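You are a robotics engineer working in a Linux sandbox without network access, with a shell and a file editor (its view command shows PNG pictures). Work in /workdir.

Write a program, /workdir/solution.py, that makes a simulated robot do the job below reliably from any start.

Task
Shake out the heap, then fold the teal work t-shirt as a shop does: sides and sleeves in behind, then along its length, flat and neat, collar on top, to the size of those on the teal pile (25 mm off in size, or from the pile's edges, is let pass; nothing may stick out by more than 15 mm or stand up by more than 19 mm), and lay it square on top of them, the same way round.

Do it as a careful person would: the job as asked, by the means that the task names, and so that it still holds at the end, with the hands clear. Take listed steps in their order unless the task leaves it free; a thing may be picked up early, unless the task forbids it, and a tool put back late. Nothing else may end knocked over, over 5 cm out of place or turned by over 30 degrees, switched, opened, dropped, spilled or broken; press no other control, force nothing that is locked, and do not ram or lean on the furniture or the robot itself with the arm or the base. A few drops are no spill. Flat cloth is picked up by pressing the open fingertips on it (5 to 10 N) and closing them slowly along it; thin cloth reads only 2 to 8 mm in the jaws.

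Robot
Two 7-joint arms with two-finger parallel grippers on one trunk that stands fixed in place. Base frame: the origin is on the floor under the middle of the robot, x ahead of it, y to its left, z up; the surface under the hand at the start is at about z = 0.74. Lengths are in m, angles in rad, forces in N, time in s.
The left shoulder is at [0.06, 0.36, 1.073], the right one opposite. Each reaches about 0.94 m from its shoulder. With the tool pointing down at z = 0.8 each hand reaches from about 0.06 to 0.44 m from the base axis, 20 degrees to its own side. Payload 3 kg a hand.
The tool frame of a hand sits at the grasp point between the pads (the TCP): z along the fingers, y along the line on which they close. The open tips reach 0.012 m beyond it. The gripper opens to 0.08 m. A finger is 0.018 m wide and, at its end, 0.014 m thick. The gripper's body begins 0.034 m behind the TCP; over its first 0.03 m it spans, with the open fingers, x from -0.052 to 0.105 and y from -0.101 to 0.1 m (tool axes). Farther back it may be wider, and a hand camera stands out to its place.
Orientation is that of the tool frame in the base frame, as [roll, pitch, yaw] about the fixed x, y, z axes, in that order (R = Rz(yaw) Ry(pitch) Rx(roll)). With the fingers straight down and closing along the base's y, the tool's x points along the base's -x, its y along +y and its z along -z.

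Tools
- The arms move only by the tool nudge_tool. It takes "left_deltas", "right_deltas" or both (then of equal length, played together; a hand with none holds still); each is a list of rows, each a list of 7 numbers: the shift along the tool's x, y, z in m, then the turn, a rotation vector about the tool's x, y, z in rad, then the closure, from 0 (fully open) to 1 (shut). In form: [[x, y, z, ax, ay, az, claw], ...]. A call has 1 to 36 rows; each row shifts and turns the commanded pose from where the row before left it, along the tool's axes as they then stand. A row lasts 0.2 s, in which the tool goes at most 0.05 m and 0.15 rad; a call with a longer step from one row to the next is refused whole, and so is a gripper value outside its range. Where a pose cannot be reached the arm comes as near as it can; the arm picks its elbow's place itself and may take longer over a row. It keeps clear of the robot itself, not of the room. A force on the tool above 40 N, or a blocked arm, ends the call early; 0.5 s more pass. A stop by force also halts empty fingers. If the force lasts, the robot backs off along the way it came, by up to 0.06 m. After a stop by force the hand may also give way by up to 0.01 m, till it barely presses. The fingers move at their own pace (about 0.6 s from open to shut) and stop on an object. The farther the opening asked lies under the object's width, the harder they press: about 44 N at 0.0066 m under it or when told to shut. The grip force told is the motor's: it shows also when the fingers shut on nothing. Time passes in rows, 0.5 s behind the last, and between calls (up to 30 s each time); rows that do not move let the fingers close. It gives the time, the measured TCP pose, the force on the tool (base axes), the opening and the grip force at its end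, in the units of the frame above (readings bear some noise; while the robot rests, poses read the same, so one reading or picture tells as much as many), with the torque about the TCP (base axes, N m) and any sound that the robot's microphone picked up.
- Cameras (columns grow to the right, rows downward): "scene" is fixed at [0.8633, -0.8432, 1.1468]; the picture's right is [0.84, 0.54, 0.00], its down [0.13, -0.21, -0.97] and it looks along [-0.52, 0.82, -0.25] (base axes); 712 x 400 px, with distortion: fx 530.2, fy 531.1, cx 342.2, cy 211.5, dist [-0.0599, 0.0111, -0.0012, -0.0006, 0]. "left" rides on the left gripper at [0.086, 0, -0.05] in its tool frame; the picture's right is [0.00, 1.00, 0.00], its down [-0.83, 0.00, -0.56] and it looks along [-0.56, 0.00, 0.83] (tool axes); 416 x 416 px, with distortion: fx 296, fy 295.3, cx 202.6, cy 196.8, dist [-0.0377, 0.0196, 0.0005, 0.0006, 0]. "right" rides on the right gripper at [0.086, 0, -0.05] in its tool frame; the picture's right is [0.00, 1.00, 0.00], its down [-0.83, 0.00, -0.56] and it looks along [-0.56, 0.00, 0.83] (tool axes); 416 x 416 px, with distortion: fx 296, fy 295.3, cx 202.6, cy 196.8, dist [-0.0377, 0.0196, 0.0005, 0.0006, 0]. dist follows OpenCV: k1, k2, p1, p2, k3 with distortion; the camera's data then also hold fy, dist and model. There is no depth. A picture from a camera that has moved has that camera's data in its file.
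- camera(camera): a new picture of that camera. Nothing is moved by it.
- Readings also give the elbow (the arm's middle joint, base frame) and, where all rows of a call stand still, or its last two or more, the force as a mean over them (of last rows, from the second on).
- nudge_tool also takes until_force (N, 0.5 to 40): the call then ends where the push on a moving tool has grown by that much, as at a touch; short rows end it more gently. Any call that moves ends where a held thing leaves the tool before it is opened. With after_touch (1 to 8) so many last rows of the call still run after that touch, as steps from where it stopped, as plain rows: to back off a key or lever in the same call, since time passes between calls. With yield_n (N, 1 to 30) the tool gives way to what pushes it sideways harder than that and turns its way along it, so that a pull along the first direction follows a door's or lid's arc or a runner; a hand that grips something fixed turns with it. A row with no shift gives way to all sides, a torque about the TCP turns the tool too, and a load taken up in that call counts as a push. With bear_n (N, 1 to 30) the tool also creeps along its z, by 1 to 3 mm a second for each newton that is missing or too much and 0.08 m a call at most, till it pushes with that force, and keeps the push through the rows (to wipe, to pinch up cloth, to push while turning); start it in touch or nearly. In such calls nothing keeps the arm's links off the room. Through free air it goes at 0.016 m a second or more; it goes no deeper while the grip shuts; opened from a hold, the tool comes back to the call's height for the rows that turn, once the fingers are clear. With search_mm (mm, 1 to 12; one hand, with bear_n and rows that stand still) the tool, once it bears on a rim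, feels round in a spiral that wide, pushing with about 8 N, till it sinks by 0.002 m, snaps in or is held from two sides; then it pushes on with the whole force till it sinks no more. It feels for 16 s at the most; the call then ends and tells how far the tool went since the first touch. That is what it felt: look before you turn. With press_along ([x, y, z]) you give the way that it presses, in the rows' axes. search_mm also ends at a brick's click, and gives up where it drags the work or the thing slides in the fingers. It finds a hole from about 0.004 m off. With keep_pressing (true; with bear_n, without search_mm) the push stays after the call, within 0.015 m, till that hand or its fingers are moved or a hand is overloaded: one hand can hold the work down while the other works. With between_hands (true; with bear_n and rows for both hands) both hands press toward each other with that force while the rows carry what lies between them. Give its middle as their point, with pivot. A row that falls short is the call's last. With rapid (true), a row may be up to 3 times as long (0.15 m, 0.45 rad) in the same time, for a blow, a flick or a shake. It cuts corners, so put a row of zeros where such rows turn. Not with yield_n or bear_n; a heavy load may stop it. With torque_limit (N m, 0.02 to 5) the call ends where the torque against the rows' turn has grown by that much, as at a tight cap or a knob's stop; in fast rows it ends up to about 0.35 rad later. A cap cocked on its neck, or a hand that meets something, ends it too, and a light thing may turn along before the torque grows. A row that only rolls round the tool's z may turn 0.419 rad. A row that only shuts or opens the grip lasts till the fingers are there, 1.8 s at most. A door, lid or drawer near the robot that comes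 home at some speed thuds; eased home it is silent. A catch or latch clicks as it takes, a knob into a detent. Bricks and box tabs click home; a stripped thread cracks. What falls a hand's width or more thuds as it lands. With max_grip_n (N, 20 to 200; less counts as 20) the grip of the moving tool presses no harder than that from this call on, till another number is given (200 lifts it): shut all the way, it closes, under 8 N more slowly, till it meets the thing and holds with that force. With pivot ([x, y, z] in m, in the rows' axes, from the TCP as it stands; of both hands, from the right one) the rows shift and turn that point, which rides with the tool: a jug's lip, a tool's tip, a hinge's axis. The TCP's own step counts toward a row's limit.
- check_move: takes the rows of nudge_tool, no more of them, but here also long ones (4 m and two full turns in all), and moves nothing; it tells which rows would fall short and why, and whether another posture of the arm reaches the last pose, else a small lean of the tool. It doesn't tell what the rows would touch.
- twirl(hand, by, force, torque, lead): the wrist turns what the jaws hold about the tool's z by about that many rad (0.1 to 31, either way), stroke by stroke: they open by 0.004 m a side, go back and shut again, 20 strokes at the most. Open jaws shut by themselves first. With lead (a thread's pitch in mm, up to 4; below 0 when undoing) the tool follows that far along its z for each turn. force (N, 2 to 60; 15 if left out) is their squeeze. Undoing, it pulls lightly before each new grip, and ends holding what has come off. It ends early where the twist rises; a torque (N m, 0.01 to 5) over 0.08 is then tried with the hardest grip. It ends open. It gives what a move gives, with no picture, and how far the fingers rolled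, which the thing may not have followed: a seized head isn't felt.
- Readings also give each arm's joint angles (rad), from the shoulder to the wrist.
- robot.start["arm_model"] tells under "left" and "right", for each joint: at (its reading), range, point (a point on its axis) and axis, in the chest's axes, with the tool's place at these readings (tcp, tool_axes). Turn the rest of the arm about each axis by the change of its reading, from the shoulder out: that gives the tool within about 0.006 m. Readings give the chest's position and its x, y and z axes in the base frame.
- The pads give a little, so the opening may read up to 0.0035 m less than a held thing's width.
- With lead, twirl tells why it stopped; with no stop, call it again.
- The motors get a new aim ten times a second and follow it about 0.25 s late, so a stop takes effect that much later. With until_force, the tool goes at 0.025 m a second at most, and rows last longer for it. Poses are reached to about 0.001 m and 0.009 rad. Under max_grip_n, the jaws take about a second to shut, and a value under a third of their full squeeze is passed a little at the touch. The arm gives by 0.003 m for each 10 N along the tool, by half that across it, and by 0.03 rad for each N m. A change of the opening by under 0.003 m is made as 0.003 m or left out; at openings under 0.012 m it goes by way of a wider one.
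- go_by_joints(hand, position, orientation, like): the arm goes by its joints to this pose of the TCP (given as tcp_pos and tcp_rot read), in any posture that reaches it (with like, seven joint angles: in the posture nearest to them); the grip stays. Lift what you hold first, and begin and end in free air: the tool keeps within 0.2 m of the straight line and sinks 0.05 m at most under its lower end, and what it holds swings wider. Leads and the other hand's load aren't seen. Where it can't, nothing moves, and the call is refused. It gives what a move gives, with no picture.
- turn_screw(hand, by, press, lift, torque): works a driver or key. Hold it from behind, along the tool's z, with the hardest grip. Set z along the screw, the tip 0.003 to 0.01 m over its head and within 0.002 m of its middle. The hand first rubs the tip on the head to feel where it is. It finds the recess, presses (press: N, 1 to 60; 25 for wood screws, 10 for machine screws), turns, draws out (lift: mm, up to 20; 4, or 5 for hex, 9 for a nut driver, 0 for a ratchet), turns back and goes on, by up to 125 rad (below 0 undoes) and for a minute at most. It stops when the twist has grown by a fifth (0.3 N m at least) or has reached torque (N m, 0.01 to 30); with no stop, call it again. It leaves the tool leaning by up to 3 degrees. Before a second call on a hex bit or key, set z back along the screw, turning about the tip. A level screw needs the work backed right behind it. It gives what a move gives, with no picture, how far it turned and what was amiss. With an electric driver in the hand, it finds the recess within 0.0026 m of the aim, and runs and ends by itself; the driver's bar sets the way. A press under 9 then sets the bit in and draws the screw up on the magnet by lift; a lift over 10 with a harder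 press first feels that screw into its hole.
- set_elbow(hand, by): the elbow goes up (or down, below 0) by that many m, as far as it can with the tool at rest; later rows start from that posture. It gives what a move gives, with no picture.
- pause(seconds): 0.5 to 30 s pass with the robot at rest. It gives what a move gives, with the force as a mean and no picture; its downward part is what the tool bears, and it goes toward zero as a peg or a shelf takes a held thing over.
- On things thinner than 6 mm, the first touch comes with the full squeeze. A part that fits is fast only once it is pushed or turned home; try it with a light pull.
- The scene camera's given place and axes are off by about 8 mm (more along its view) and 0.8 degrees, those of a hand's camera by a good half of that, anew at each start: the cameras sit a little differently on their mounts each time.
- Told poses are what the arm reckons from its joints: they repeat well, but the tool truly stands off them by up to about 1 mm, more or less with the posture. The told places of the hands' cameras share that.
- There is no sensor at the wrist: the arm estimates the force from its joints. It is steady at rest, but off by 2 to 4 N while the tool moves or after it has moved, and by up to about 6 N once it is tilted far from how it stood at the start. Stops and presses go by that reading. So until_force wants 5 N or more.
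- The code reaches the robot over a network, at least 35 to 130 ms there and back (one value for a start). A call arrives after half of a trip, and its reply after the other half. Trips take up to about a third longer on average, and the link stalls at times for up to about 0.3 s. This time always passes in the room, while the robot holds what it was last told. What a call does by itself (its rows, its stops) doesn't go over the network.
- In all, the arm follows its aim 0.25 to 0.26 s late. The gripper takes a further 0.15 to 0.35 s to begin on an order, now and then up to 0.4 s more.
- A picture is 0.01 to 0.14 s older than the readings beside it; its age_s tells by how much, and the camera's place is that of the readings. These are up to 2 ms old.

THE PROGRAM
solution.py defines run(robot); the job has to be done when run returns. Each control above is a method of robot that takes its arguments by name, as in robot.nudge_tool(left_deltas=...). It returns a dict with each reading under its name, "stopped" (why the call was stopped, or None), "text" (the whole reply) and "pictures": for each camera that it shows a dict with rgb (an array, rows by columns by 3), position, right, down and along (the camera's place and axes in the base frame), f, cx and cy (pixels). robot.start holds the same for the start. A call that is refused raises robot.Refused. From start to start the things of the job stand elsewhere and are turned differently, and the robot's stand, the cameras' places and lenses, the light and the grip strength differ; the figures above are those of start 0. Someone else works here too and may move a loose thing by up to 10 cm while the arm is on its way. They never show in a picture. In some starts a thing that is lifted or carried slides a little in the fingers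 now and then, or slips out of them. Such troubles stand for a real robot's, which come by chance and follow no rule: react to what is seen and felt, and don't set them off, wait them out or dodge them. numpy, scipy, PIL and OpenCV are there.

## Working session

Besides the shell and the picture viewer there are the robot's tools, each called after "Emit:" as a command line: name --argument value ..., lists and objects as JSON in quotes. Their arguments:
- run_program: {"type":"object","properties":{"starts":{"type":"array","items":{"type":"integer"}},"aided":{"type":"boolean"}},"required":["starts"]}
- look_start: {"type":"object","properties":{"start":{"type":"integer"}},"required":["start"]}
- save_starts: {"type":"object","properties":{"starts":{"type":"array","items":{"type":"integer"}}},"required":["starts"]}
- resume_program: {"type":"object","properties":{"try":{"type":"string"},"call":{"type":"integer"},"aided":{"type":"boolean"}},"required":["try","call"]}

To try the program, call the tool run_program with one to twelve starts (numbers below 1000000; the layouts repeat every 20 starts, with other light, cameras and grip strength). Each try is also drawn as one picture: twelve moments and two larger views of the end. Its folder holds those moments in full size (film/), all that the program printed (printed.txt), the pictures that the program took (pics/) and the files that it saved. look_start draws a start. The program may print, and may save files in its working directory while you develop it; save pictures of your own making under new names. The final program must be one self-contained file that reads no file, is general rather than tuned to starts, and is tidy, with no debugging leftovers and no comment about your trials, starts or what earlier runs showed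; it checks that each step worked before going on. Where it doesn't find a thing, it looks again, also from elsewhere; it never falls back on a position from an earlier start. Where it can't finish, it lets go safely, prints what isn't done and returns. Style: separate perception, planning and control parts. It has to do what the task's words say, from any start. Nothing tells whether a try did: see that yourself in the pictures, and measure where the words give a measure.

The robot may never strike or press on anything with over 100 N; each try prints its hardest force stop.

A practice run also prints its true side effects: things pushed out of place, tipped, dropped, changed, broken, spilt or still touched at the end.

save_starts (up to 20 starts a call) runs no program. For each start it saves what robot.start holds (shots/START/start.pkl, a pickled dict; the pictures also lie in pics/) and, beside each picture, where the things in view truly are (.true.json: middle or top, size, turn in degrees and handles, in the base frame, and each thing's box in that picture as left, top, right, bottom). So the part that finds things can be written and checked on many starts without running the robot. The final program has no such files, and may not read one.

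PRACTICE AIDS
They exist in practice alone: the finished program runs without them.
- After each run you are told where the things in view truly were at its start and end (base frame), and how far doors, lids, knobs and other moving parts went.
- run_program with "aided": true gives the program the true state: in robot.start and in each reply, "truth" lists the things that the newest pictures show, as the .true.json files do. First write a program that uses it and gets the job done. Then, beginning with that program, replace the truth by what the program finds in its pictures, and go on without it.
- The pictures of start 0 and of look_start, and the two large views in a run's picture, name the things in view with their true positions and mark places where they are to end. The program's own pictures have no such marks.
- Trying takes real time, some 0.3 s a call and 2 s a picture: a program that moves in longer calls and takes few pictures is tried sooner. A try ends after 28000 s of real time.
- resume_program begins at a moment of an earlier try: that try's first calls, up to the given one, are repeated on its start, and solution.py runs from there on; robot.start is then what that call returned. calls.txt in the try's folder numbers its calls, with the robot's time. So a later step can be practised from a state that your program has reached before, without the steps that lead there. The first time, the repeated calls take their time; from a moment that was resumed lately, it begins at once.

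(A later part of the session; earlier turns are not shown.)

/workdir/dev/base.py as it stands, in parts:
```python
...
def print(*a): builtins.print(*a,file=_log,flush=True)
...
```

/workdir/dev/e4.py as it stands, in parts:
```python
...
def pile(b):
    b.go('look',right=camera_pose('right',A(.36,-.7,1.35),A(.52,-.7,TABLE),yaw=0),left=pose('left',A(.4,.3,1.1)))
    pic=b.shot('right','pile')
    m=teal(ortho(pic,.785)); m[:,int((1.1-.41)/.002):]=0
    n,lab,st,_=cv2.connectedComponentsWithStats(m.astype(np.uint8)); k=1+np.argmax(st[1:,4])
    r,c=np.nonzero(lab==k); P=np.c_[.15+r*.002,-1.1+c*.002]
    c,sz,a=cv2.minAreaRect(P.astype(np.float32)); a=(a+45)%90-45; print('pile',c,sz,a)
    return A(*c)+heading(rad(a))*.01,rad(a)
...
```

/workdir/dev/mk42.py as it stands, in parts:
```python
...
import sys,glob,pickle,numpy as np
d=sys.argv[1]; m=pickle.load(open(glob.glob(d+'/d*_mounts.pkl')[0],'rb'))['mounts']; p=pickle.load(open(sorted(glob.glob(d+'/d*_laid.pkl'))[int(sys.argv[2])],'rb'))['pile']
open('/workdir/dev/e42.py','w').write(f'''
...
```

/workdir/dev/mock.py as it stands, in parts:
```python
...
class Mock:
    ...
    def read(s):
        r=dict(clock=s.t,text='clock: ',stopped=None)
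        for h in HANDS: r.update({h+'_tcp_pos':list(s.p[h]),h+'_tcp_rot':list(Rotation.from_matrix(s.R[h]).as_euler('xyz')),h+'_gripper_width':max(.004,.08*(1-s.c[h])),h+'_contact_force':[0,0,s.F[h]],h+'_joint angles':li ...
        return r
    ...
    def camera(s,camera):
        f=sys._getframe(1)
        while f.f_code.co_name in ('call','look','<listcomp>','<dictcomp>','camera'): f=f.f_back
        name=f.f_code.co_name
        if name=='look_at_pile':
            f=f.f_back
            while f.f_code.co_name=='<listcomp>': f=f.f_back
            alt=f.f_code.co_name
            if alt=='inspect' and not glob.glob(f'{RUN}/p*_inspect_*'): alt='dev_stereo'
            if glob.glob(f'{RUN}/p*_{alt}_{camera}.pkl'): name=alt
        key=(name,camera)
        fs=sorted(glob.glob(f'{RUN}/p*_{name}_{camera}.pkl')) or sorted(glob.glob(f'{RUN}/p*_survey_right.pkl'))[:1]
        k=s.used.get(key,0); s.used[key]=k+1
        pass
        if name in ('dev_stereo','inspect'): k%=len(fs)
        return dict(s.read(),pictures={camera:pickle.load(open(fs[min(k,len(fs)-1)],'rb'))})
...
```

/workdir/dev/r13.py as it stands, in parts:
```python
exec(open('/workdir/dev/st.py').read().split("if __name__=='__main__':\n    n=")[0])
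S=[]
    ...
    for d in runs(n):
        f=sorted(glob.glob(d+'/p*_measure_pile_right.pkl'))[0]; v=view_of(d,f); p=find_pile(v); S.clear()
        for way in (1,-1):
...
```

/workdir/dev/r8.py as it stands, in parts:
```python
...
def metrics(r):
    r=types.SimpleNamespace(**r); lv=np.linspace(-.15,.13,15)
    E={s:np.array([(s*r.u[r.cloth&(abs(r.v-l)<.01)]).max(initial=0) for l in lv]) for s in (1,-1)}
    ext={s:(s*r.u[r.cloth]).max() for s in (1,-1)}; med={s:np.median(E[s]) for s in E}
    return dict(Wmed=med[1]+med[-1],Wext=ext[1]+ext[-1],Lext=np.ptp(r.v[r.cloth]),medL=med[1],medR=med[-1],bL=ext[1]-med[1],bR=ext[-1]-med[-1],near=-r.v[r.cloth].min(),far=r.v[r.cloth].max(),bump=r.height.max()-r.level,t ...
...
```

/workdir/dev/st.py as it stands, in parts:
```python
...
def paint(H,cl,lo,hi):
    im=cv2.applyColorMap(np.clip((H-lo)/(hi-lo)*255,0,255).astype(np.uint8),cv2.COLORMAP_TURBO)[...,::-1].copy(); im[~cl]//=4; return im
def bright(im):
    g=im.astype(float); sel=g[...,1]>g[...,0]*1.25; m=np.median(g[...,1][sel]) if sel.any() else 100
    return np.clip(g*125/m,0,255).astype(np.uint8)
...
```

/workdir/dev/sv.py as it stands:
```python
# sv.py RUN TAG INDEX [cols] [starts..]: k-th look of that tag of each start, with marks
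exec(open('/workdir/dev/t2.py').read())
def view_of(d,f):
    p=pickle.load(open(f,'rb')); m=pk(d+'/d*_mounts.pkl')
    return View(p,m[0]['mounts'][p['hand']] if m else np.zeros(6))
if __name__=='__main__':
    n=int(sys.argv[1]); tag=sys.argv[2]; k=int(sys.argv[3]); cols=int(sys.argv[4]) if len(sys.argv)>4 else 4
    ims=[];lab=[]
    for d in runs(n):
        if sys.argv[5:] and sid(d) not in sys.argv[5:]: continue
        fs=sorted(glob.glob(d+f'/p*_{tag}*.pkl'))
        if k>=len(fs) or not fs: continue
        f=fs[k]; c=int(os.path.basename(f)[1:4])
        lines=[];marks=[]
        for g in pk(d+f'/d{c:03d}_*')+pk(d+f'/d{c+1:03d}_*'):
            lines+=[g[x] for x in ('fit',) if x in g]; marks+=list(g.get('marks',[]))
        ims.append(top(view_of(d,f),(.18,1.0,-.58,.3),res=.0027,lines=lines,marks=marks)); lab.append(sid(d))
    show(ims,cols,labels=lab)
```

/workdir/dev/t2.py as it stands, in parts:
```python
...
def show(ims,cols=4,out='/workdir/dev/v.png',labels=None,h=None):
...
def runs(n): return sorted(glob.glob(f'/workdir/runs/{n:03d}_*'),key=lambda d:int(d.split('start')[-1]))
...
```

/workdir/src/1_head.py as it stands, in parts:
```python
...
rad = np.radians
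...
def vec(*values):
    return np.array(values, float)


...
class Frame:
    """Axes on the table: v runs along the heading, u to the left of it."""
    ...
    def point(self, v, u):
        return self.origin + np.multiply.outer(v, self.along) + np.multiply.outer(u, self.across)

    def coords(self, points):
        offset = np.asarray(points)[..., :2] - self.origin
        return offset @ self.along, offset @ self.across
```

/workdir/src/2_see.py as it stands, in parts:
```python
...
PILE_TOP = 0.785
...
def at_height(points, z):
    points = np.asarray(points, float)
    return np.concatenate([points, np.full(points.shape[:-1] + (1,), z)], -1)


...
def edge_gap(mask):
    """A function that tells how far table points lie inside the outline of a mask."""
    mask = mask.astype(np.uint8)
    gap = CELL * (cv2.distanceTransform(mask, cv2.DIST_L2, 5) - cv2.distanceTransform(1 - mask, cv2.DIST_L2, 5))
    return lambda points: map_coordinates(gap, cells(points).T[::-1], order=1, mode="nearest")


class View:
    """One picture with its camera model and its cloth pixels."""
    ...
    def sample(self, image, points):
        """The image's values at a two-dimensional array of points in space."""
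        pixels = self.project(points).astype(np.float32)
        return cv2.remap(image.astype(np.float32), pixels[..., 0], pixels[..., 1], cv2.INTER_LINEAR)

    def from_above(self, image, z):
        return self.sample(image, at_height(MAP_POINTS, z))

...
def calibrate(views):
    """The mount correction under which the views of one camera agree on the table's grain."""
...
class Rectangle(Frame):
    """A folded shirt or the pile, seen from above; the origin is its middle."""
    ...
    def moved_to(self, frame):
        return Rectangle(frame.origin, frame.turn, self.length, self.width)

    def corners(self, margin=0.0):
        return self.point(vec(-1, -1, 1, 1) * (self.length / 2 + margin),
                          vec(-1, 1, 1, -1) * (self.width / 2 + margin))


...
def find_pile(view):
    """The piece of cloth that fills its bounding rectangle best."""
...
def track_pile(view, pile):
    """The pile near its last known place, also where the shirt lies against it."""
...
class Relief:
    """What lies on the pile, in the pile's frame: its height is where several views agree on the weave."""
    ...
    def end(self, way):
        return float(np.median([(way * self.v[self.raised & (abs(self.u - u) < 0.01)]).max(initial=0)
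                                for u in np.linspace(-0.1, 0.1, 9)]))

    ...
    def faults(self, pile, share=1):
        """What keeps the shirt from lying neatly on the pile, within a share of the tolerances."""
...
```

```bash
cd /workdir; cat > dev/r14.py <<'E'
# r14.py RUN [starts]: measures final-build runs from pics/
exec(open('/workdir/dev/r8.py').read().split("if __name__=='__main__':\n  for n")[0])
import json
from PIL import Image
def load(f):
    p=json.load(open(f[:-4]+'.json')); p['rgb']=np.array(Image.open(f).convert('RGB')); return p
def study(d):
    c='/workdir/dev/cache/f_'+os.path.basename(d)+'.pkl'
    if os.path.exists(c): return pickle.load(open(c,'rb'))
    F=[f for f in sorted(glob.glob(d+'/pics/*.png')) if not os.path.basename(f).startswith('000')]
    R=[f for f in F if 'right' in f]; m=calibrate([View(load(f)) for f in R[:4]]); vw=lambda f:View(load(f),m)
    home=find_pile(vw(R[5])); out=[]; pile=home; i=0
    Z=[load(f)['position'][2] if 'right' in f else None for f in F]
    sig=np.array([1.24,1.23,1.22,1.22,1.24]); last=None; insp=[]
    while i<len(F):
        z=Z[i:i+5]
        if len(z)==5 and None not in z and abs(np.array(z)-sig).max()<.012:
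            insp.append((last,F[i:i+5])); i+=5; continue
        if Z[i] and abs(Z[i]-1.42)<.01 and i and Z[i-1] is None: last=F[i]
        i+=1
    lays={}
    for s,fs in insp: lays.setdefault(s,[]).append(fs)
    for s,groups in lays.items():
        p=track_pile(vw(s),home.moved_to(Frame((.48,-.45),rad(12))))
        res=[]
        for fs in groups:
            vs=[vw(f) for f in fs]; r=Relief(vs,p)
            res.append(dict(r.__dict__,pile=(p.origin,p.turn,p.length,p.width),faults=r.faults(p) if r.area>.05 else ['off'],rgb=vs[4].sample(vs[4].rgb,np.dstack([p.point(r.v,r.u),PILE_TOP+np.where(r.cloth,r.height,.01)]))))
        out.append(res)
    v=vw(R[-1]); end=track_pile(v,home); r=types.SimpleNamespace(**out[-1][-1])
    res=dict(lays=out,home=(home.origin,home.turn),end=(end.origin,end.turn),endrgb=v.sample(v.rgb,at_height(end.point(r.v,r.u),PILE_TOP+.012)))
    pickle.dump(res,open(c,'wb')); return res
if __name__=='__main__':
    ims=[];lab=[]
    for d in runs(int(sys.argv[1])):
        if sys.argv[2:] and sid(d) not in sys.argv[2:]: continue
        s=study(d)
        for k,l in enumerate(s['lays']):
            if l[-1]['area']>.05: print(sid(d),k,len(l),*[f'{q}={1000*x:.0f}' for q,x in metrics(l[-1]).items()],l[-1]['face_up'],l[-1]['faults'])
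        print('     board off',np.round(1000*(s['end'][0]-s['home'][0])),'turn %.1f'%np.degrees(s['end'][1]-s['home'][1]))
        r=types.SimpleNamespace(**s['lays'][-1][-1]); p=Rectangle(*r.pile)
        for im in (bright(s['endrgb']),paint(r.height,r.cloth,0,.05)):
            im=cv2.resize(im,None,fx=1.25,fy=1.25); px=lambda v,u:(int((u+.21)*625),int((v+.25)*625)); cv2.rectangle(im,px(-p.length/2,-p.width/2),px(p.length/2,p.width/2),(255,255,255),1); ims.append(im); lab.append(sid(d))
    show(ims,6,labels=lab)
E
time python3 dev/r14.py 45
```

```text
140 0 4 Wmed=280 Wext=292 Lext=372 medL=130 medR=150 bL=10 bR=2 near=184 far=188 bump=13 top=39 pw=284 pl=354 True []
     board off [-5. -9.] turn 2.6
141 0 4 Wmed=282 Wext=290 Lext=372 medL=138 medR=144 bL=4 bR=4 near=180 far=192 bump=13 top=37 pw=283 pl=354 True []
     board off [ 1. -6.] turn 0.4
142 0 4 Wmed=284 Wext=292 Lext=360 medL=134 medR=150 bL=6 bR=2 near=186 far=174 bump=13 top=38 pw=284 pl=354 True []
     board off [-15.  11.] turn 1.3
143 0 3 Wmed=280 Wext=286 Lext=364 medL=146 medR=134 bL=2 bR=4 near=178 far=186 bump=10 top=35 pw=283 pl=351 True []
     board off [-3. 16.] turn 0.6
145 0 4 Wmed=284 Wext=294 Lext=358 medL=146 medR=138 bL=0 bR=10 near=182 far=176 bump=8 top=34 pw=283 pl=353 True []
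     board off [-4. -0.] turn -4.5
146 0 5 Wmed=280 Wext=306 Lext=370 medL=142 medR=138 bL=14 bR=12 near=184 far=186 bump=13 top=36 pw=284 pl=353 True []
     board off [-11.  10.] turn -6.1
149 0 3 Wmed=266 Wext=276 Lext=360 medL=126 medR=140 bL=6 bR=4 near=180 far=180 bump=10 top=37 pw=282 pl=352 True []
     board off [-1. -4.] turn -0.8
155 0 4 Wmed=282 Wext=290 Lext=372 medL=138 medR=144 bL=6 bR=2 near=176 far=196 bump=11 top=38 pw=282 pl=352 True []
     board off [-1.  9.] turn 0.6
156 2 3 Wmed=282 Wext=290 Lext=362 medL=142 medR=140 bL=4 bR=4 near=184 far=178 bump=11 top=35 pw=282 pl=352 True []
     board off [-15.   3.] turn -2.5
157 0 3 Wmed=290 Wext=302 Lext=374 medL=140 medR=150 bL=6 bR=6 near=182 far=192 bump=10 top=34 pw=284 pl=355 True []
     board off [-2. -9.] turn 0.2
158 0 2 Wmed=278 Wext=286 Lext=372 medL=136 medR=142 bL=4 bR=4 near=180 far=192 bump=12 top=36 pw=284 pl=356 True []
     board off [-8. 13.] turn -1.7
159 1 4 Wmed=278 Wext=288 Lext=362 medL=136 medR=142 bL=4 bR=6 near=186 far=176 bump=13 top=35 pw=283 pl=355 True []
     board off [-10.  -2.] turn -0.7
real	2m32.844s
user	2m28.215s
sys	0m2.551s
```

View /workdir/dev/v.png

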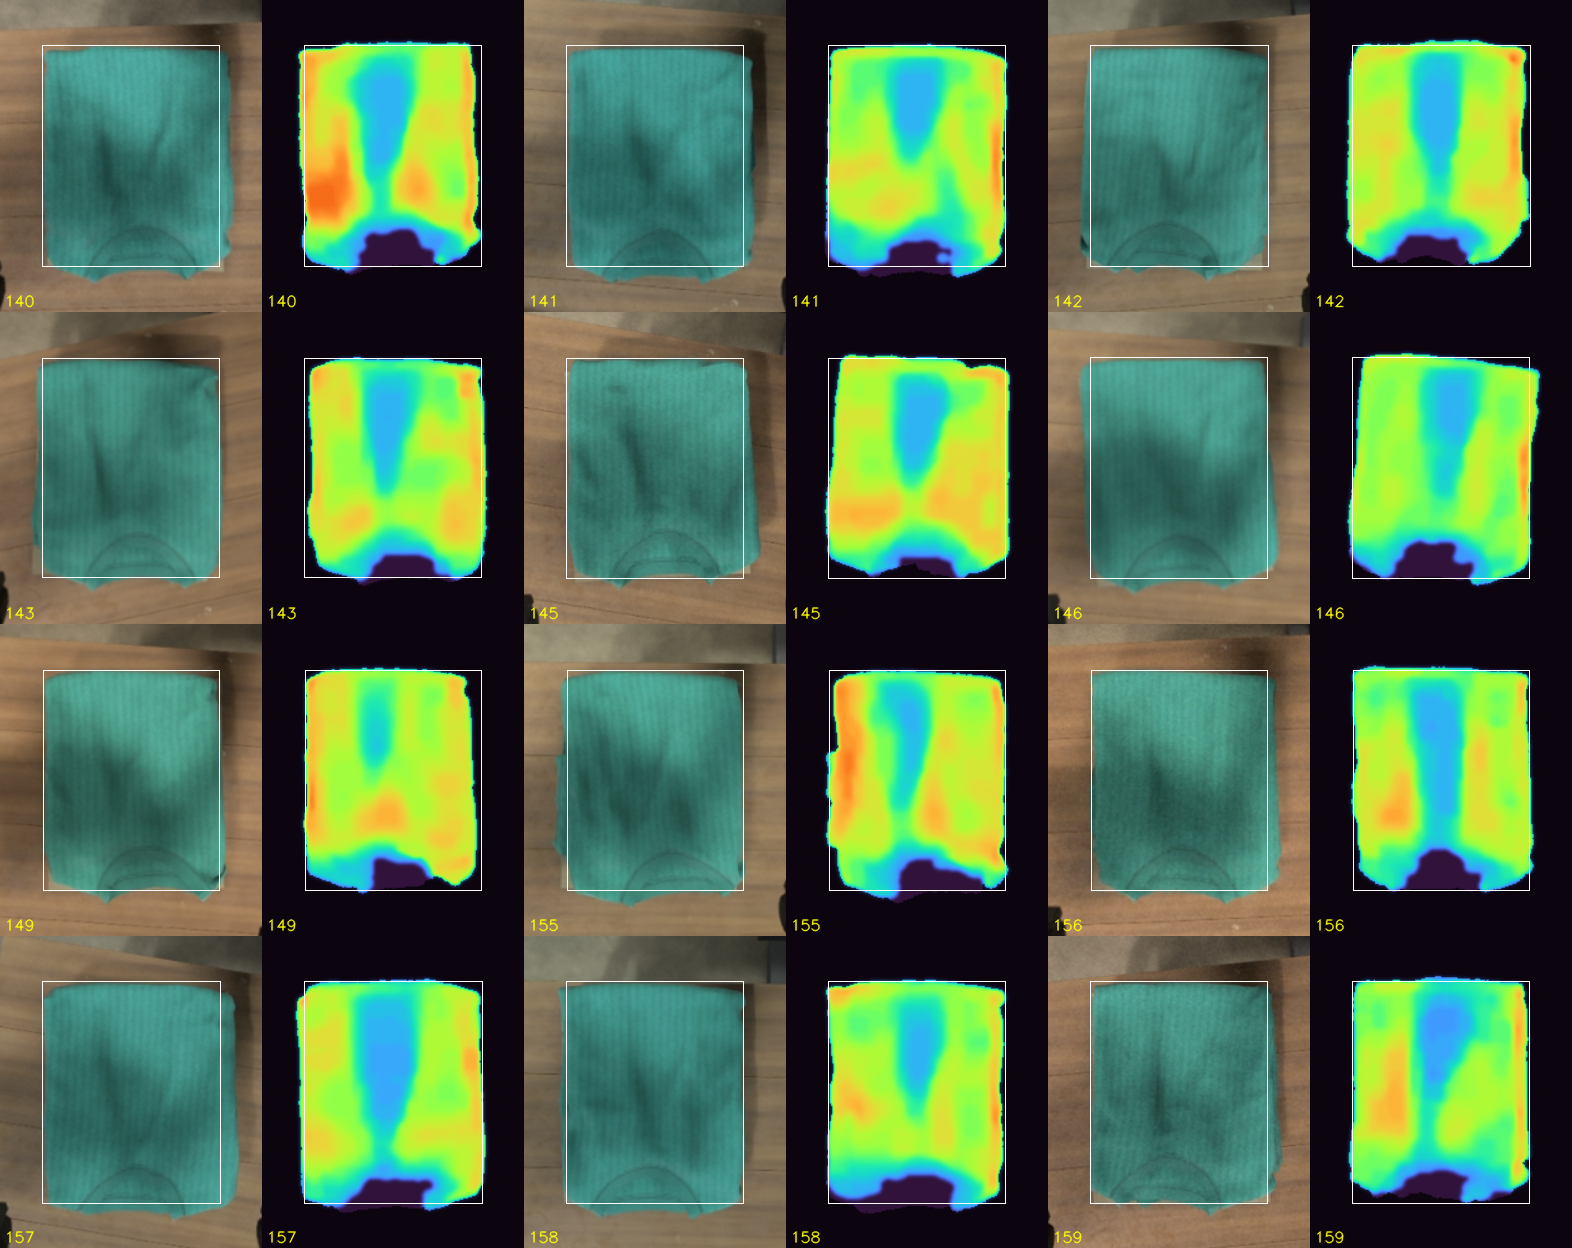

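```bash
cd /workdir; for s in 142 146 149 156 159; do echo == $s; cat runs/045_start$s/printed.txt; done
```

```text
== 142
The shirt lies folded on the pile.
== 146
The shirt lies folded on the pile.
== 149
Setback: the hem does not lie out
The shirt lies folded on the pile.
== 156
The shirt lies folded on the pile.
== 159
The shirt lies folded on the pile.
```

```bash
cd /workdir; cat > dev/r15.py <<'E'
exec(open('/workdir/dev/r14.py').read().split("if __name__=='__main__':\n    ims")[0])
ims=[];lab=[]
for n in ('146','156','159'):
    s=study('/workdir/runs/045_start'+n)
    for k,l in enumerate(s['lays']):
        good=[r for r in l if r['area']>.05]
        for j,r in enumerate(l):
            print(n,k,j,*([f'{q}={1000*x:.0f}' for q,x in metrics(r).items()] if r['area']>.05 else []),r['faults'],np.round(r['pile'][0],3),round(np.degrees(r['pile'][1]),1))
        for r in (good[0],good[-1]):
            r=types.SimpleNamespace(**r); p=Rectangle(*r.pile)
            for im in (bright(r.rgb),paint(r.height,r.cloth,0,.05)):
                im=cv2.resize(im,None,fx=1.0,fy=1.0); px=lambda v,u:(int((u+.21)*500),int((v+.25)*500)); cv2.rectangle(im,px(-p.length/2,-p.width/2),px(p.length/2,p.width/2),(255,255,255),1); ims.append(im); lab.append(f'{n}.{k}')
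show(ims,8,labels=lab)
E
python3 dev/r15.py; ls runs/045_start142/pics/*.png | xargs -n1 basename | tr '\n' ' '
```

```text
146 0 0 Wmed=280 Wext=306 Lext=370 medL=142 medR=138 bL=10 bR=16 near=184 far=186 bump=17 top=42 pw=284 pl=353 ['something sticks out'] [ 0.479 -0.456] 13.9
146 0 1 Wmed=280 Wext=310 Lext=370 medL=142 medR=138 bL=14 bR=16 near=184 far=186 bump=10 top=34 pw=284 pl=353 ["it is not of the pile's size", 'something sticks out'] [ 0.479 -0.456] 13.9
146 0 2 Wmed=282 Wext=306 Lext=370 medL=144 medR=138 bL=10 bR=14 near=184 far=186 bump=8 top=31 pw=284 pl=353 ['something sticks out'] [ 0.479 -0.456] 13.9
146 0 3 Wmed=282 Wext=304 Lext=370 medL=142 medR=140 bL=12 bR=10 near=184 far=186 bump=8 top=32 pw=284 pl=353 [] [ 0.479 -0.456] 13.9
146 0 4 Wmed=280 Wext=306 Lext=370 medL=142 medR=138 bL=14 bR=12 near=184 far=186 bump=13 top=36 pw=284 pl=353 [] [ 0.479 -0.456] 13.9
156 0 0 Wmed=254 Wext=268 Lext=356 medL=122 medR=132 bL=6 bR=8 near=176 far=180 bump=21 top=49 pw=282 pl=352 ["it is not of the pile's size", 'something stands up'] [ 0.478 -0.424] 11.3
156 0 1 Wmed=258 Wext=268 Lext=360 medL=124 medR=134 bL=4 bR=6 near=180 far=180 bump=15 top=41 pw=282 pl=352 [] [ 0.478 -0.424] 11.3
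156 0 2 Wmed=258 Wext=268 Lext=358 medL=124 medR=134 bL=4 bR=6 near=178 far=180 bump=11 top=37 pw=282 pl=352 [] [ 0.478 -0.424] 11.3
156 0 3 Wmed=258 Wext=268 Lext=360 medL=124 medR=134 bL=6 bR=4 near=180 far=180 bump=11 top=36 pw=282 pl=352 [] [ 0.478 -0.424] 11.3
156 0 4 ['off'] [ 0.478 -0.424] 11.3
156 1 0 Wmed=282 Wext=322 Lext=354 medL=134 medR=148 bL=34 bR=6 near=178 far=176 bump=21 top=49 pw=282 pl=352 ["it is not of the pile's size", 'something sticks out', 'something stands up'] [ 0.484 -0.459] 10.9
156 1 1 Wmed=282 Wext=322 Lext=358 medL=134 medR=148 bL=34 bR=6 near=178 far=180 bump=13 top=38 pw=282 pl=352 ["it is not of the pile's size", 'something sticks out'] [ 0.484 -0.459] 10.9
156 1 2 Wmed=290 Wext=310 Lext=358 medL=142 medR=148 bL=20 bR=0 near=178 far=180 bump=11 top=37 pw=282 pl=352 ["it is not of the pile's size", 'something sticks out'] [ 0.484 -0.459] 10.9
156 1 3 Wmed=280 Wext=308 Lext=356 medL=132 medR=148 bL=28 bR=0 near=178 far=178 bump=10 top=36 pw=282 pl=352 ["it is not of the pile's size", 'something sticks out'] [ 0.484 -0.459] 10.9
156 1 4 Wmed=280 Wext=306 Lext=356 medL=132 medR=148 bL=24 bR=2 near=178 far=178 bump=12 top=38 pw=282 pl=352 ['something sticks out'] [ 0.484 -0.459] 10.9
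156 1 5 Wmed=282 Wext=310 Lext=358 medL=134 medR=148 bL=26 bR=2 near=178 far=180 bump=13 top=37 pw=282 pl=352 ["it is not of the pile's size", 'something sticks out'] [ 0.484 -0.459] 10.9
156 1 6 ['off'] [ 0.484 -0.459] 10.9
156 2 0 Wmed=280 Wext=292 Lext=358 medL=140 medR=140 bL=4 bR=8 near=180 far=178 bump=14 top=38 pw=282 pl=352 [] [ 0.482 -0.45 ] 11.3
156 2 1 Wmed=282 Wext=292 Lext=360 medL=142 medR=140 bL=2 bR=8 near=182 far=178 bump=12 top=36 pw=282 pl=352 [] [ 0.482 -0.45 ] 11.3
156 2 2 Wmed=282 Wext=290 Lext=362 medL=142 medR=140 bL=4 bR=4 near=184 far=178 bump=11 top=35 pw=282 pl=352 [] [ 0.482 -0.45 ] 11.3
159 0 0 Wmed=280 Wext=312 Lext=368 medL=144 medR=136 bL=12 bR=20 near=178 far=190 bump=16 top=39 pw=283 pl=355 ["it is not of the pile's size", 'something sticks out'] [ 0.485 -0.471] 11.6
159 0 1 Wmed=286 Wext=316 Lext=370 medL=148 medR=138 bL=8 bR=22 near=182 far=188 bump=13 top=34 pw=283 pl=355 ["it is not of the pile's size", 'something sticks out'] [ 0.485 -0.471] 11.6
159 0 2 Wmed=282 Wext=308 Lext=368 medL=144 medR=138 bL=12 bR=14 near=182 far=186 bump=12 top=34 pw=283 pl=355 ["it is not of the pile's size"] [ 0.485 -0.471] 11.6
159 0 3 Wmed=282 Wext=306 Lext=368 medL=144 medR=138 bL=10 bR=14 near=182 far=186 bump=11 top=35 pw=283 pl=355 [] [ 0.485 -0.471] 11.6
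159 0 4 Wmed=282 Wext=308 Lext=368 medL=144 medR=138 bL=14 bR=12 near=182 far=186 bump=12 top=34 pw=283 pl=355 ["it is not of the pile's size"] [ 0.485 -0.471] 11.6
159 0 5 Wmed=280 Wext=306 Lext=368 medL=144 medR=136 bL=12 bR=14 near=182 far=186 bump=12 top=36 pw=283 pl=355 [] [ 0.485 -0.471] 11.6
159 0 6 Wmed=282 Wext=310 Lext=368 medL=144 medR=138 bL=14 bR=14 near=182 far=186 bump=12 top=35 pw=283 pl=355 ["it is not of the pile's size", 'something sticks out'] [ 0.485 -0.471] 11.6
159 0 7 ['off'] [ 0.485 -0.471] 11.6
159 1 0 Wmed=278 Wext=304 Lext=362 medL=140 medR=138 bL=14 bR=12 near=184 far=178 bump=18 top=40 pw=283 pl=355 [] [ 0.483 -0.459] 11.7
159 1 1 Wmed=276 Wext=298 Lext=360 medL=136 medR=140 bL=14 bR=8 near=184 far=176 bump=12 top=37 pw=283 pl=355 [] [ 0.483 -0.459] 11.7
159 1 2 Wmed=278 Wext=288 Lext=362 medL=138 medR=140 bL=2 bR=8 near=184 far=178 bump=12 top=35 pw=283 pl=355 [] [ 0.483 -0.459] 11.7
159 1 3 Wmed=278 Wext=288 Lext=362 medL=136 medR=142 bL=4 bR=6 near=186 far=176 bump=13 top=35 pw=283 pl=355 [] [ 0.483 -0.459] 11.7
000_left.png 000_right.png 000_scene.png 002_left.png 003_right.png 006_left.png 007_right.png 009_left.png 010_right.png 013_left.png 014_right.png 016_left.png 017_right.png 020_right.png 022_left.png 023_right.png 032_left.png 035_left.png 046_left.png 059_left.png 062_left.png 074_left.png 084_left.png 087_left.png 097_left.png 108_left.png 110_left.png 121_left.png 130_left.png 133_left.png 142_left.png 156_left.png 157_right.png 172_left.png 173_right.png 192_left.png 193_right.png 210_left.png 211_right.png 220_left.png 221_right.png 235_left.png 236_right.png 246_right.png 248_right.png 250_right.png 252_right.png 254_right.png 274_right.png 276_right.png 278_right.png 280_right.png 282_right.png 300_right.png 302_right.png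 304_right.png 306_right.png 308_right.png 320_right.png 322_right.png 324_right.png 326_right.png 328_right.png 342_right.png 
```

View /workdir/dev/v.png

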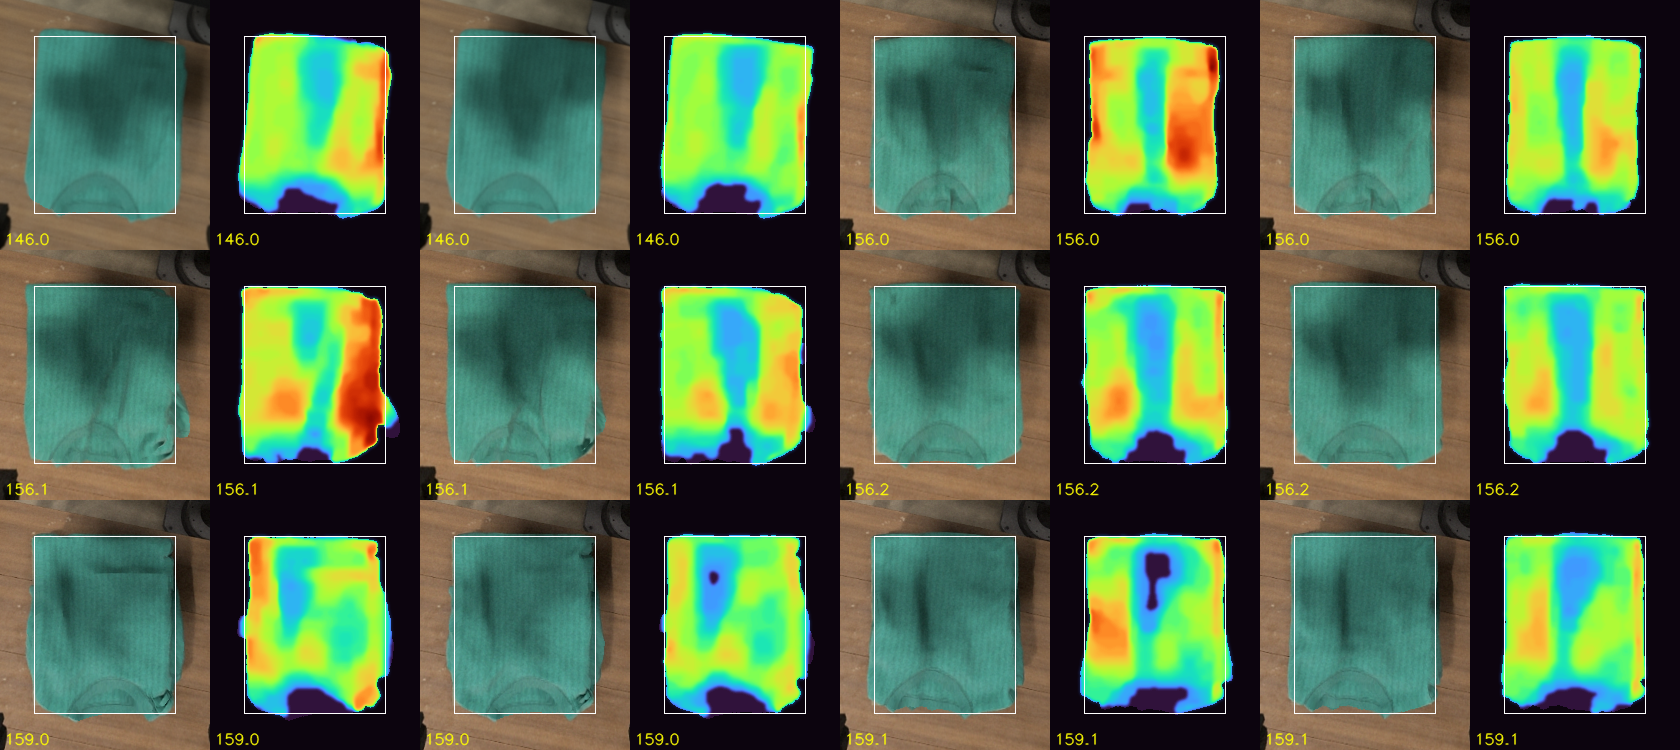

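View /workdir/runs/045_start156/film.png

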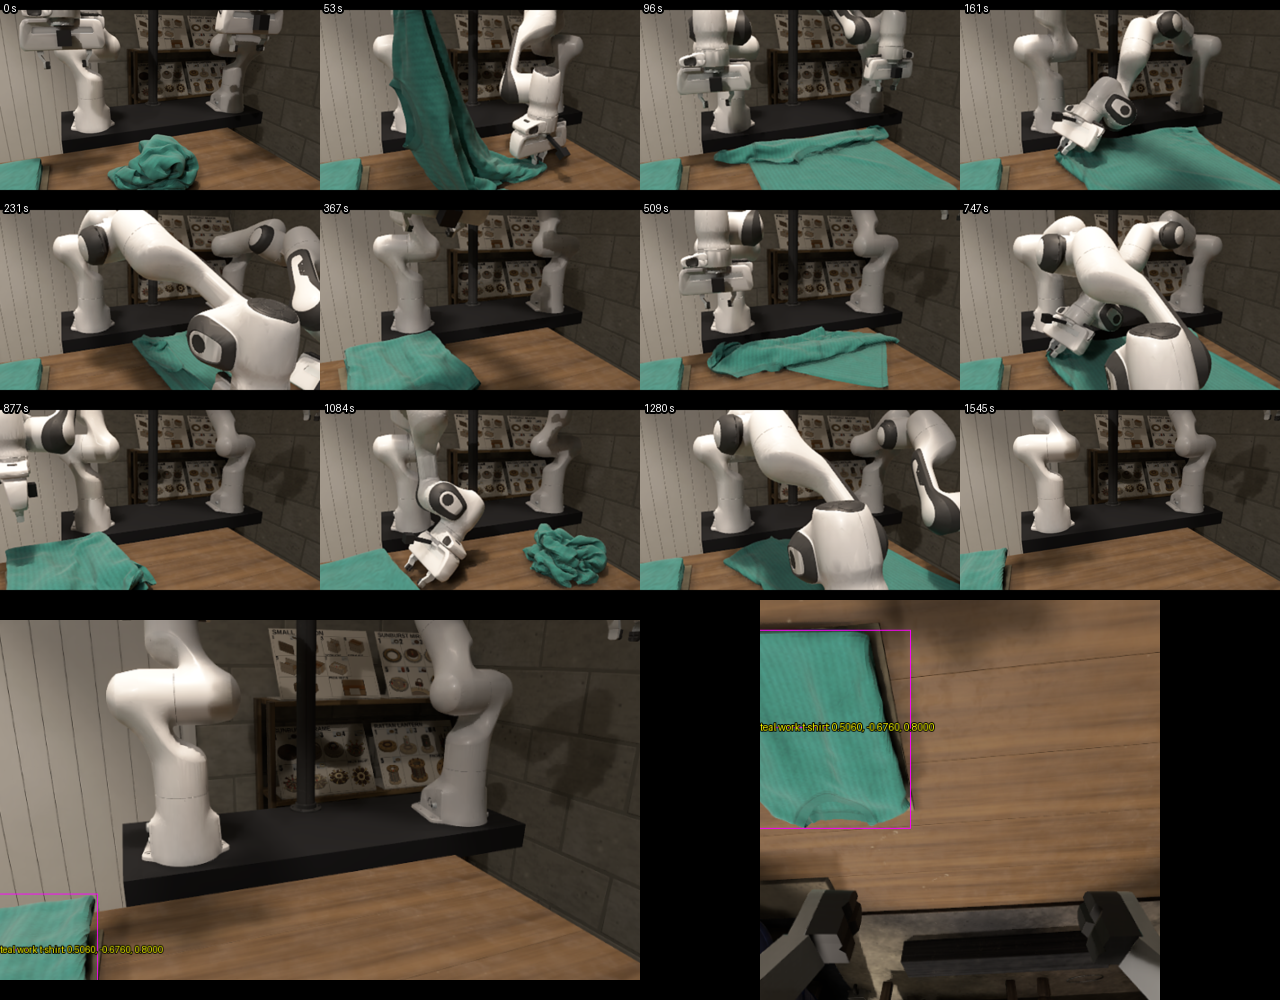

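```bash
cd /workdir; cat > dev/r16.py <<'E'
exec(open('/workdir/dev/r14.py').read().split("if __name__=='__main__':\n    ims")[0])
ims=[];lab=[]
for d in runs(45):
    F=[f for f in sorted(glob.glob(d+'/pics/*.png')) if not os.path.basename(f).startswith('000')]
    R=[f for f in F if 'right' in f]; c='/workdir/dev/cache/m_'+sid(d)+'.pkl'
    if not os.path.exists(c): pickle.dump(calibrate([View(load(f)) for f in R[:4]]),open(c,'wb'))
    m=pickle.load(open(c,'rb')); vw=lambda f:View(load(f),m); home=find_pile(vw(R[5]))
    s=[f for f in R if abs(load(f)['position'][2]-1.42)<.01][-1]; v=vw(s)
    P=[track_pile(v,home.moved_to(Frame((.48+dx,-.45+dx),rad(t)))) for dx,t in ((0,12),(.001,11.5),(.002,11),(.003,12.5))]
    q=find_pile(v)
    print(sid(d),[round(np.degrees(p.turn),1) for p in P],np.round(1000*np.ptp([p.origin for p in P],axis=0)),q and (round(np.degrees(q.turn),1),np.round(1000*(q.origin-P[0].origin)),round(q.length,3),round(q.width,3)))
    if sid(d) in ('146','140','145'): ims.append(top(v,(.25,.72,-.68,-.2),res=.001,lines=[P[0].corners(),P[2].corners()])); lab.append(sid(d))
show(ims,3,labels=lab)
E
python3 dev/r16.py
```

```text
140 [np.float64(11.9), np.float64(13.5), np.float64(13.4), np.float64(12.0)] [0. 4.] (np.float64(12.7), array([ 0., -2.]), 0.356, 0.284)
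141 [np.float64(13.7), np.float64(11.4), np.float64(11.4), np.float64(11.4)] [1. 5.] (np.float64(13.1), array([-0.,  2.]), 0.355, 0.285)
142 [np.float64(11.1), np.float64(13.5), np.float64(12.7), np.float64(11.1)] [1. 6.] (np.float64(13.1), array([-1., -5.]), 0.357, 0.284)
143 [np.float64(14.2), np.float64(13.1), np.float64(13.1), np.float64(11.9)] [0. 6.] (np.float64(13.4), array([0., 2.]), 0.354, 0.282)
145 [np.float64(13.7), np.float64(13.7), np.float64(11.4), np.float64(11.4)] [0. 6.] (np.float64(13.1), array([0., 2.]), 0.355, 0.283)
146 [np.float64(13.9), np.float64(13.9), np.float64(13.0), np.float64(11.3)] [0. 7.] (np.float64(13.0), array([-1.,  3.]), 0.355, 0.283)
149 [np.float64(11.1), np.float64(13.0), np.float64(13.0), np.float64(11.1)] [0. 5.] (np.float64(12.4), array([-0., -2.]), 0.354, 0.281)
155 [np.float64(13.3), np.float64(13.4), np.float64(11.6), np.float64(13.3)] [0. 4.] (np.float64(13.2), array([-0.,  1.]), 0.355, 0.283)
156 [np.float64(11.3), np.float64(11.4), np.float64(11.3), np.float64(11.3)] [0. 0.] (np.float64(11.7), array([-0., -1.]), 0.355, 0.282)
157 [np.float64(11.0), np.float64(11.0), np.float64(12.6), np.float64(12.6)] [0. 4.] (np.float64(12.7), array([-1., -4.]), 0.356, 0.284)
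158 [np.float64(11.4), np.float64(11.4), np.float64(11.4), np.float64(11.4)] [0. 0.] (np.float64(12.7), array([-1., -2.]), 0.356, 0.284)
159 [np.float64(11.7), np.float64(11.7), np.float64(12.8), np.float64(11.7)] [0. 2.] (np.float64(12.5), array([-1., -2.]), 0.357, 0.284)
```

View /workdir/dev/v.png

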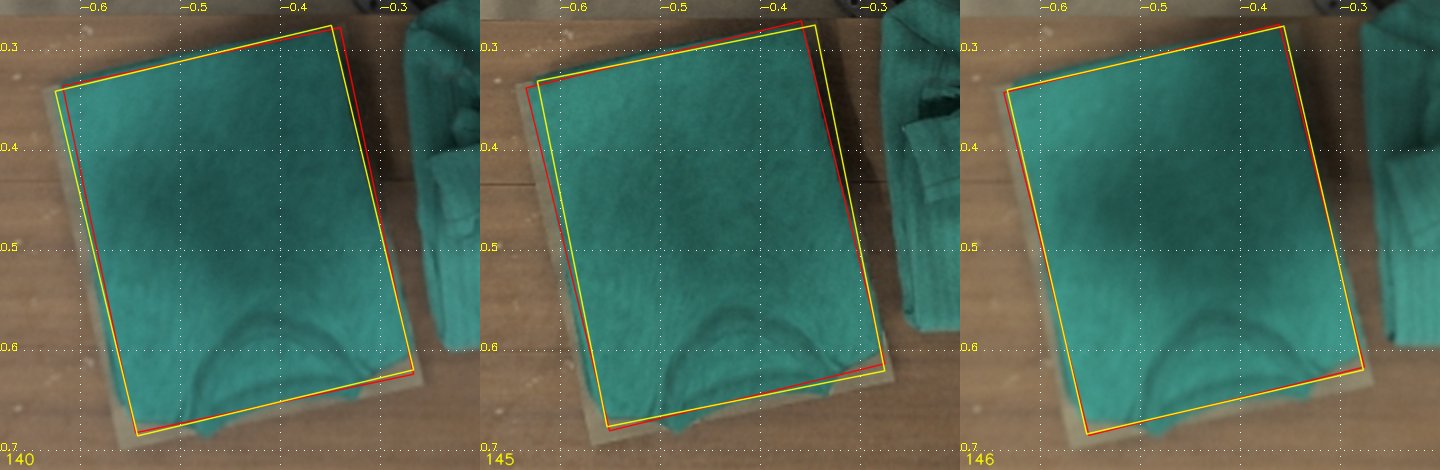

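```bash
cd /workdir; cat > dev/r17.py <<'E'
exec(open('/workdir/dev/st.py').read().split("if __name__=='__main__':\n    n=")[0])
def fit2(view,pile,f=.004,margin=False,loss='cauchy',two=False):
    gap, share = edge_gap(view.from_above(view.cloth, PILE_TOP) > 0.5), np.linspace(-0.4, 0.4, 15)
    v = pile.length * np.concatenate([share - 0.04, share - 0.04, np.full(15, -0.5)])
    u = pile.width * np.concatenate([np.full(15, 0.5), np.full(15, -0.5), share])
    most = vec(0.02, 0.02, 0.07)
    moved=lambda s: pile.moved_to(Frame(pile.origin + s[:2], pile.turn + s[2]))
    return moved(least_squares(lambda s: gap(moved(s).point(v, u))-(margin or 0), np.full(3, 1e-3), bounds=(-most, most), loss=loss, f_scale=f, diff_step=0.2).x)
old=fit_edges; fit_edges=lambda v,p:p
VAR={'now':{},'f8':dict(f=.008),'f15':dict(f=.015),'m1':dict(margin=.001),'m3':dict(margin=.003),'m3f8':dict(margin=.003,f=.008),'m5':dict(margin=.005)}
E={k:[] for k in VAR}; rng=np.random.default_rng(0); n=0
for d in sorted(glob.glob('/workdir/runs/0[23]*_start*'))[::-1]:
    if not pk(d+'/d*_mounts.pkl'): continue
    mp=sorted(glob.glob(d+'/p*_measure_pile_right.pkl'))
    if not mp: continue
    home=find_pile(view_of(d,mp[0]))
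    for f in sorted(glob.glob(d+'/p*_survey_right.pkl'))[::-1]:
        t=[q for q in pickle.load(open(f,'rb'))['truth'] or [] if 'folded' in q['name']]
        if not t: continue
        q=max(t,key=lambda q:q['centre'][2])
        if q['centre'][1]<-.55 or q['centre'][2]<.77: continue
        T=Frame(q['centre'][:2],rad(q['yaw']+90)); v=view_of(d,f); n+=1
        for rep in range(2):
            c=track_pile(v,home.moved_to(Frame(T.origin+rng.normal(0,.01,2),T.turn+rng.normal(0,.03))))
            for k,o in VAR.items():
                p=fit2(v,c,**o); E[k].append([*(1000*np.array(T.coords(p.origin))),np.degrees(p.turn-T.turn)])
        break
    if n>=40: break
print(n)
for k,e in E.items():
    e=np.array(e); print(k,'median',np.round(np.median(e,0),1),'p5',np.round(np.percentile(e,5,0),1),'p95',np.round(np.percentile(e,95,0),1),'repeat',np.round(abs(e[::2]-e[1::2]).mean(0),2))
E
time python3 dev/r17.py
```

```text
0
numpy/_core/fromnumeric.py:3860: RuntimeWarning: Mean of empty slice.
  return _methods._mean(a, axis=axis, dtype=dtype,
numpy/_core/_methods.py:144: RuntimeWarning: invalid value encountered in scalar divide
  ret = ret.dtype.type(ret / rcount)
Traceback (most recent call last):
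  File "/workdir/dev/r17.py", line 31, in <module>
    e=np.array(e); print(k,'median',np.round(np.median(e,0),1),'p5',np.round(np.percentile(e,5,0),1),'p95',np.round(np.percentile(e,95,0),1),'repeat',np.round(abs(e[::2]-e[1::2]).mean(0),2))
                                                                             ~~~~~~~~~~~~~^^^^^^^
IndexError: index -1 is out of bounds for axis 0 with size 0

real	0m1.822s
user	0m1.589s
sys	0m0.418s
```

```bash
cd /workdir; python3 - <<'E'
import glob,pickle,collections,os
for d in sorted(glob.glob('runs/0[234]*_start*'))[::-1]:
    fs=sorted(glob.glob(d+'/p*_survey_right.pkl'))
    t=[[ (round(q['centre'][1],2),round(q['centre'][2],3)) for q in pickle.load(open(f,'rb')).get('truth') or [] if 'folded' in q['name']][:1] for f in fs]
    if any(t): print(d,len(glob.glob(d+'/p*_measure_pile*')),len(glob.glob(d+'/d*_mounts.pkl')),t[-3:])
E
```

```text
(no output)
```

```bash
cd /workdir; python3 - <<'E'
import glob,pickle,collections,os
n=0
for d in sorted(glob.glob('runs/0*_start*'))[::-1]:
    out=[]
    for f in sorted(glob.glob(d+'/p*_right.pkl')):
        t=[q for q in pickle.load(open(f,'rb')).get('truth') or [] if 'folded' in q['name']]
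        if t: out.append((os.path.basename(f)[:-10],round(t[0]['centre'][1],2)))
    if out: n+=1; print(d,len(glob.glob(d+'/d*_mounts.pkl')),out[-4:])
    if n>45: break
E
```

```text
runs/044_start129 1 [('p146_inspect', -0.46), ('p148_inspect', -0.46), ('p150_inspect', -0.46), ('p162_return_board', -0.74)]
runs/042_start113 1 [('p008_inspect', -0.44), ('p030_inspect', -0.44), ('p032_inspect', -0.44), ('p036_inspect', -0.44)]
runs/038_start99 1 [('p167_inspect', -0.45), ('p169_inspect', -0.45), ('p180_return_board', -0.45), ('p194_return_board', -0.7)]
runs/038_start98 1 [('p170_inspect', -0.45), ('p184_return_board', -0.69), ('p194_return_board', -0.69), ('p204_return_board', -0.69)]
runs/038_start97 1 [('p154_inspect', -0.45), ('p156_inspect', -0.45), ('p158_inspect', -0.45), ('p171_return_board', -0.73)]
runs/038_start95 1 [('p192_inspect', -0.44), ('p203_return_board', -0.44), ('p213_return_board', -0.44), ('p227_return_board', -0.7)]
runs/038_start94 1 [('p175_inspect', -0.45), ('p177_inspect', -0.45), ('p179_inspect', -0.45), ('p194_return_board', -0.7)]
runs/038_start93 1 [('p153_inspect', -0.46), ('p155_inspect', -0.46), ('p157_inspect', -0.46), ('p174_return_board', -0.67)]
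runs/038_start91 1 [('p152_inspect', -0.45), ('p154_inspect', -0.45), ('p156_inspect', -0.45), ('p167_return_board', -0.73)]
runs/038_start90 1 [('p151_inspect', -0.45), ('p153_inspect', -0.45), ('p155_inspect', -0.45), ('p171_return_board', -0.67)]
runs/038_start89 1 [('p187_inspect', -0.46), ('p189_inspect', -0.46), ('p191_inspect', -0.46), ('p208_return_board', -0.73)]
runs/038_start87 1 [('p165_inspect', -0.45), ('p167_inspect', -0.45), ('p169_inspect', -0.45), ('p182_return_board', -0.66)]
runs/038_start85 1 [('p146_inspect', -0.44), ('p148_inspect', -0.44), ('p150_inspect', -0.44), ('p163_return_board', -0.64)]
runs/038_start82 1 [('p180_inspect', -0.44), ('p182_inspect', -0.44), ('p184_inspect', -0.44), ('p200_return_board', -0.73)]
runs/037_start42 1 [('p036_inspect', -0.43), ('p057_inspect', -0.43), ('p059_inspect', -0.43), ('p061_inspect', -0.43)]
runs/035_start42 1 [('p012_inspect', -0.43), ('p014_inspect', -0.43), ('p016_inspect', -0.43)]
runs/034_start42 1 [('p027_inspect', -0.43), ('p029_inspect', -0.43), ('p031_inspect', -0.43)]
runs/032_start77 1 [('p162_inspect', -0.45), ('p164_inspect', -0.45), ('p166_return_board', -0.45), ('p176_stack', -0.74)]
runs/032_start76 1 [('p017_measure_pile', -0.68), ('p118_inspect', -0.43), ('p120_inspect', -0.43), ('p122_inspect', -0.43)]
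runs/032_start75 1 [('p017_measure_pile', -0.72)]
runs/032_start74 1 [('p168_inspect', -0.44), ('p170_inspect', -0.44), ('p172_inspect', -0.44), ('p174_return_board', -0.44)]
runs/032_start72 1 [('p122_inspect', -0.45), ('p148_inspect', -0.45), ('p150_inspect', -0.45), ('p152_inspect', -0.45)]
runs/032_start68 1 [('p017_measure_pile', -0.65), ('p117_inspect', -0.43), ('p119_inspect', -0.43), ('p121_inspect', -0.43)]
runs/032_start66 1 [('p017_measure_pile', -0.71), ('p117_inspect', -0.45), ('p119_inspect', -0.45), ('p121_inspect', -0.45)]
runs/032_start65 1 [('p166_inspect', -0.43), ('p168_inspect', -0.43), ('p170_return_board', -0.43), ('p179_stack', -0.66)]
runs/032_start64 1 [('p168_inspect', -0.46), ('p170_inspect', -0.46), ('p172_return_board', -0.46), ('p181_stack', -0.65)]
runs/032_start63 1 [('p165_inspect', -0.43), ('p167_inspect', -0.43), ('p169_return_board', -0.43), ('p178_stack', -0.68)]
runs/032_start61 1 [('p165_inspect', -0.42), ('p167_inspect', -0.42), ('p169_return_board', -0.42), ('p180_stack', -0.73)]
runs/032_start60 1 [('p158_inspect', -0.45), ('p160_inspect', -0.45), ('p162_return_board', -0.45), ('p171_stack', -0.72)]
runs/031_start59 1 [('p124_dev_stereo', -0.41), ('p126_dev_stereo', -0.41), ('p129_look_at_pile', -0.41), ('p139_look_at_pile', -0.7)]
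runs/031_start58 1 [('p126_dev_stereo', -0.45), ('p128_dev_stereo', -0.45), ('p131_look_at_pile', -0.45), ('p142_look_at_pile', -0.69)]
runs/031_start55 1 [('p125_dev_stereo', -0.43), ('p127_dev_stereo', -0.43), ('p130_look_at_pile', -0.43), ('p143_look_at_pile', -0.71)]
runs/031_start53 1 [('p131_dev_stereo', -0.46), ('p133_dev_stereo', -0.46), ('p136_look_at_pile', -0.46), ('p145_look_at_pile', -0.67)]
runs/031_start51 1 [('p124_dev_stereo', -0.44), ('p126_dev_stereo', -0.44), ('p129_look_at_pile', -0.44), ('p138_look_at_pile', -0.73)]
runs/031_start50 1 [('p123_dev_stereo', -0.43), ('p125_dev_stereo', -0.43), ('p128_look_at_pile', -0.43), ('p138_look_at_pile', -0.67)]
runs/031_start49 1 [('p123_dev_stereo', -0.45), ('p125_dev_stereo', -0.45), ('p128_look_at_pile', -0.45), ('p137_look_at_pile', -0.73)]
runs/031_start47 1 [('p123_dev_stereo', -0.44), ('p125_dev_stereo', -0.44), ('p128_look_at_pile', -0.44), ('p138_look_at_pile', -0.66)]
runs/031_start46 1 [('p127_dev_stereo', -0.45), ('p129_dev_stereo', -0.45), ('p132_look_at_pile', -0.45), ('p141_look_at_pile', -0.7)]
runs/031_start45 1 [('p131_dev_stereo', -0.42), ('p133_dev_stereo', -0.42), ('p136_look_at_pile', -0.42), ('p146_look_at_pile', -0.65)]
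runs/031_start42 1 [('p124_dev_stereo', -0.43), ('p126_dev_stereo', -0.43), ('p129_look_at_pile', -0.43), ('p138_look_at_pile', -0.73)]
runs/031_start41 1 [('p122_dev_stereo', -0.42), ('p124_dev_stereo', -0.42), ('p127_look_at_pile', -0.42), ('p137_look_at_pile', -0.73)]
runs/030_start37 1 [('p020_hang', -0.74)]
runs/030_start36 1 [('p125_dev_stereo', -0.68), ('p127_dev_stereo', -0.68), ('p129_dev_stereo', -0.68), ('p131_dev_stereo', -0.68)]
runs/030_start34 1 [('p160_dev_stereo', -0.7), ('p162_dev_stereo', -0.7), ('p164_dev_stereo', -0.7), ('p166_dev_stereo', -0.7)]
runs/030_start32 1 [('p124_dev_stereo', -0.67), ('p126_dev_stereo', -0.67), ('p128_dev_stereo', -0.67), ('p130_dev_stereo', -0.67)]
runs/030_start28 1 [('p124_dev_stereo', -0.64), ('p126_dev_stereo', -0.64), ('p128_dev_stereo', -0.64), ('p130_dev_stereo', -0.64)]
```

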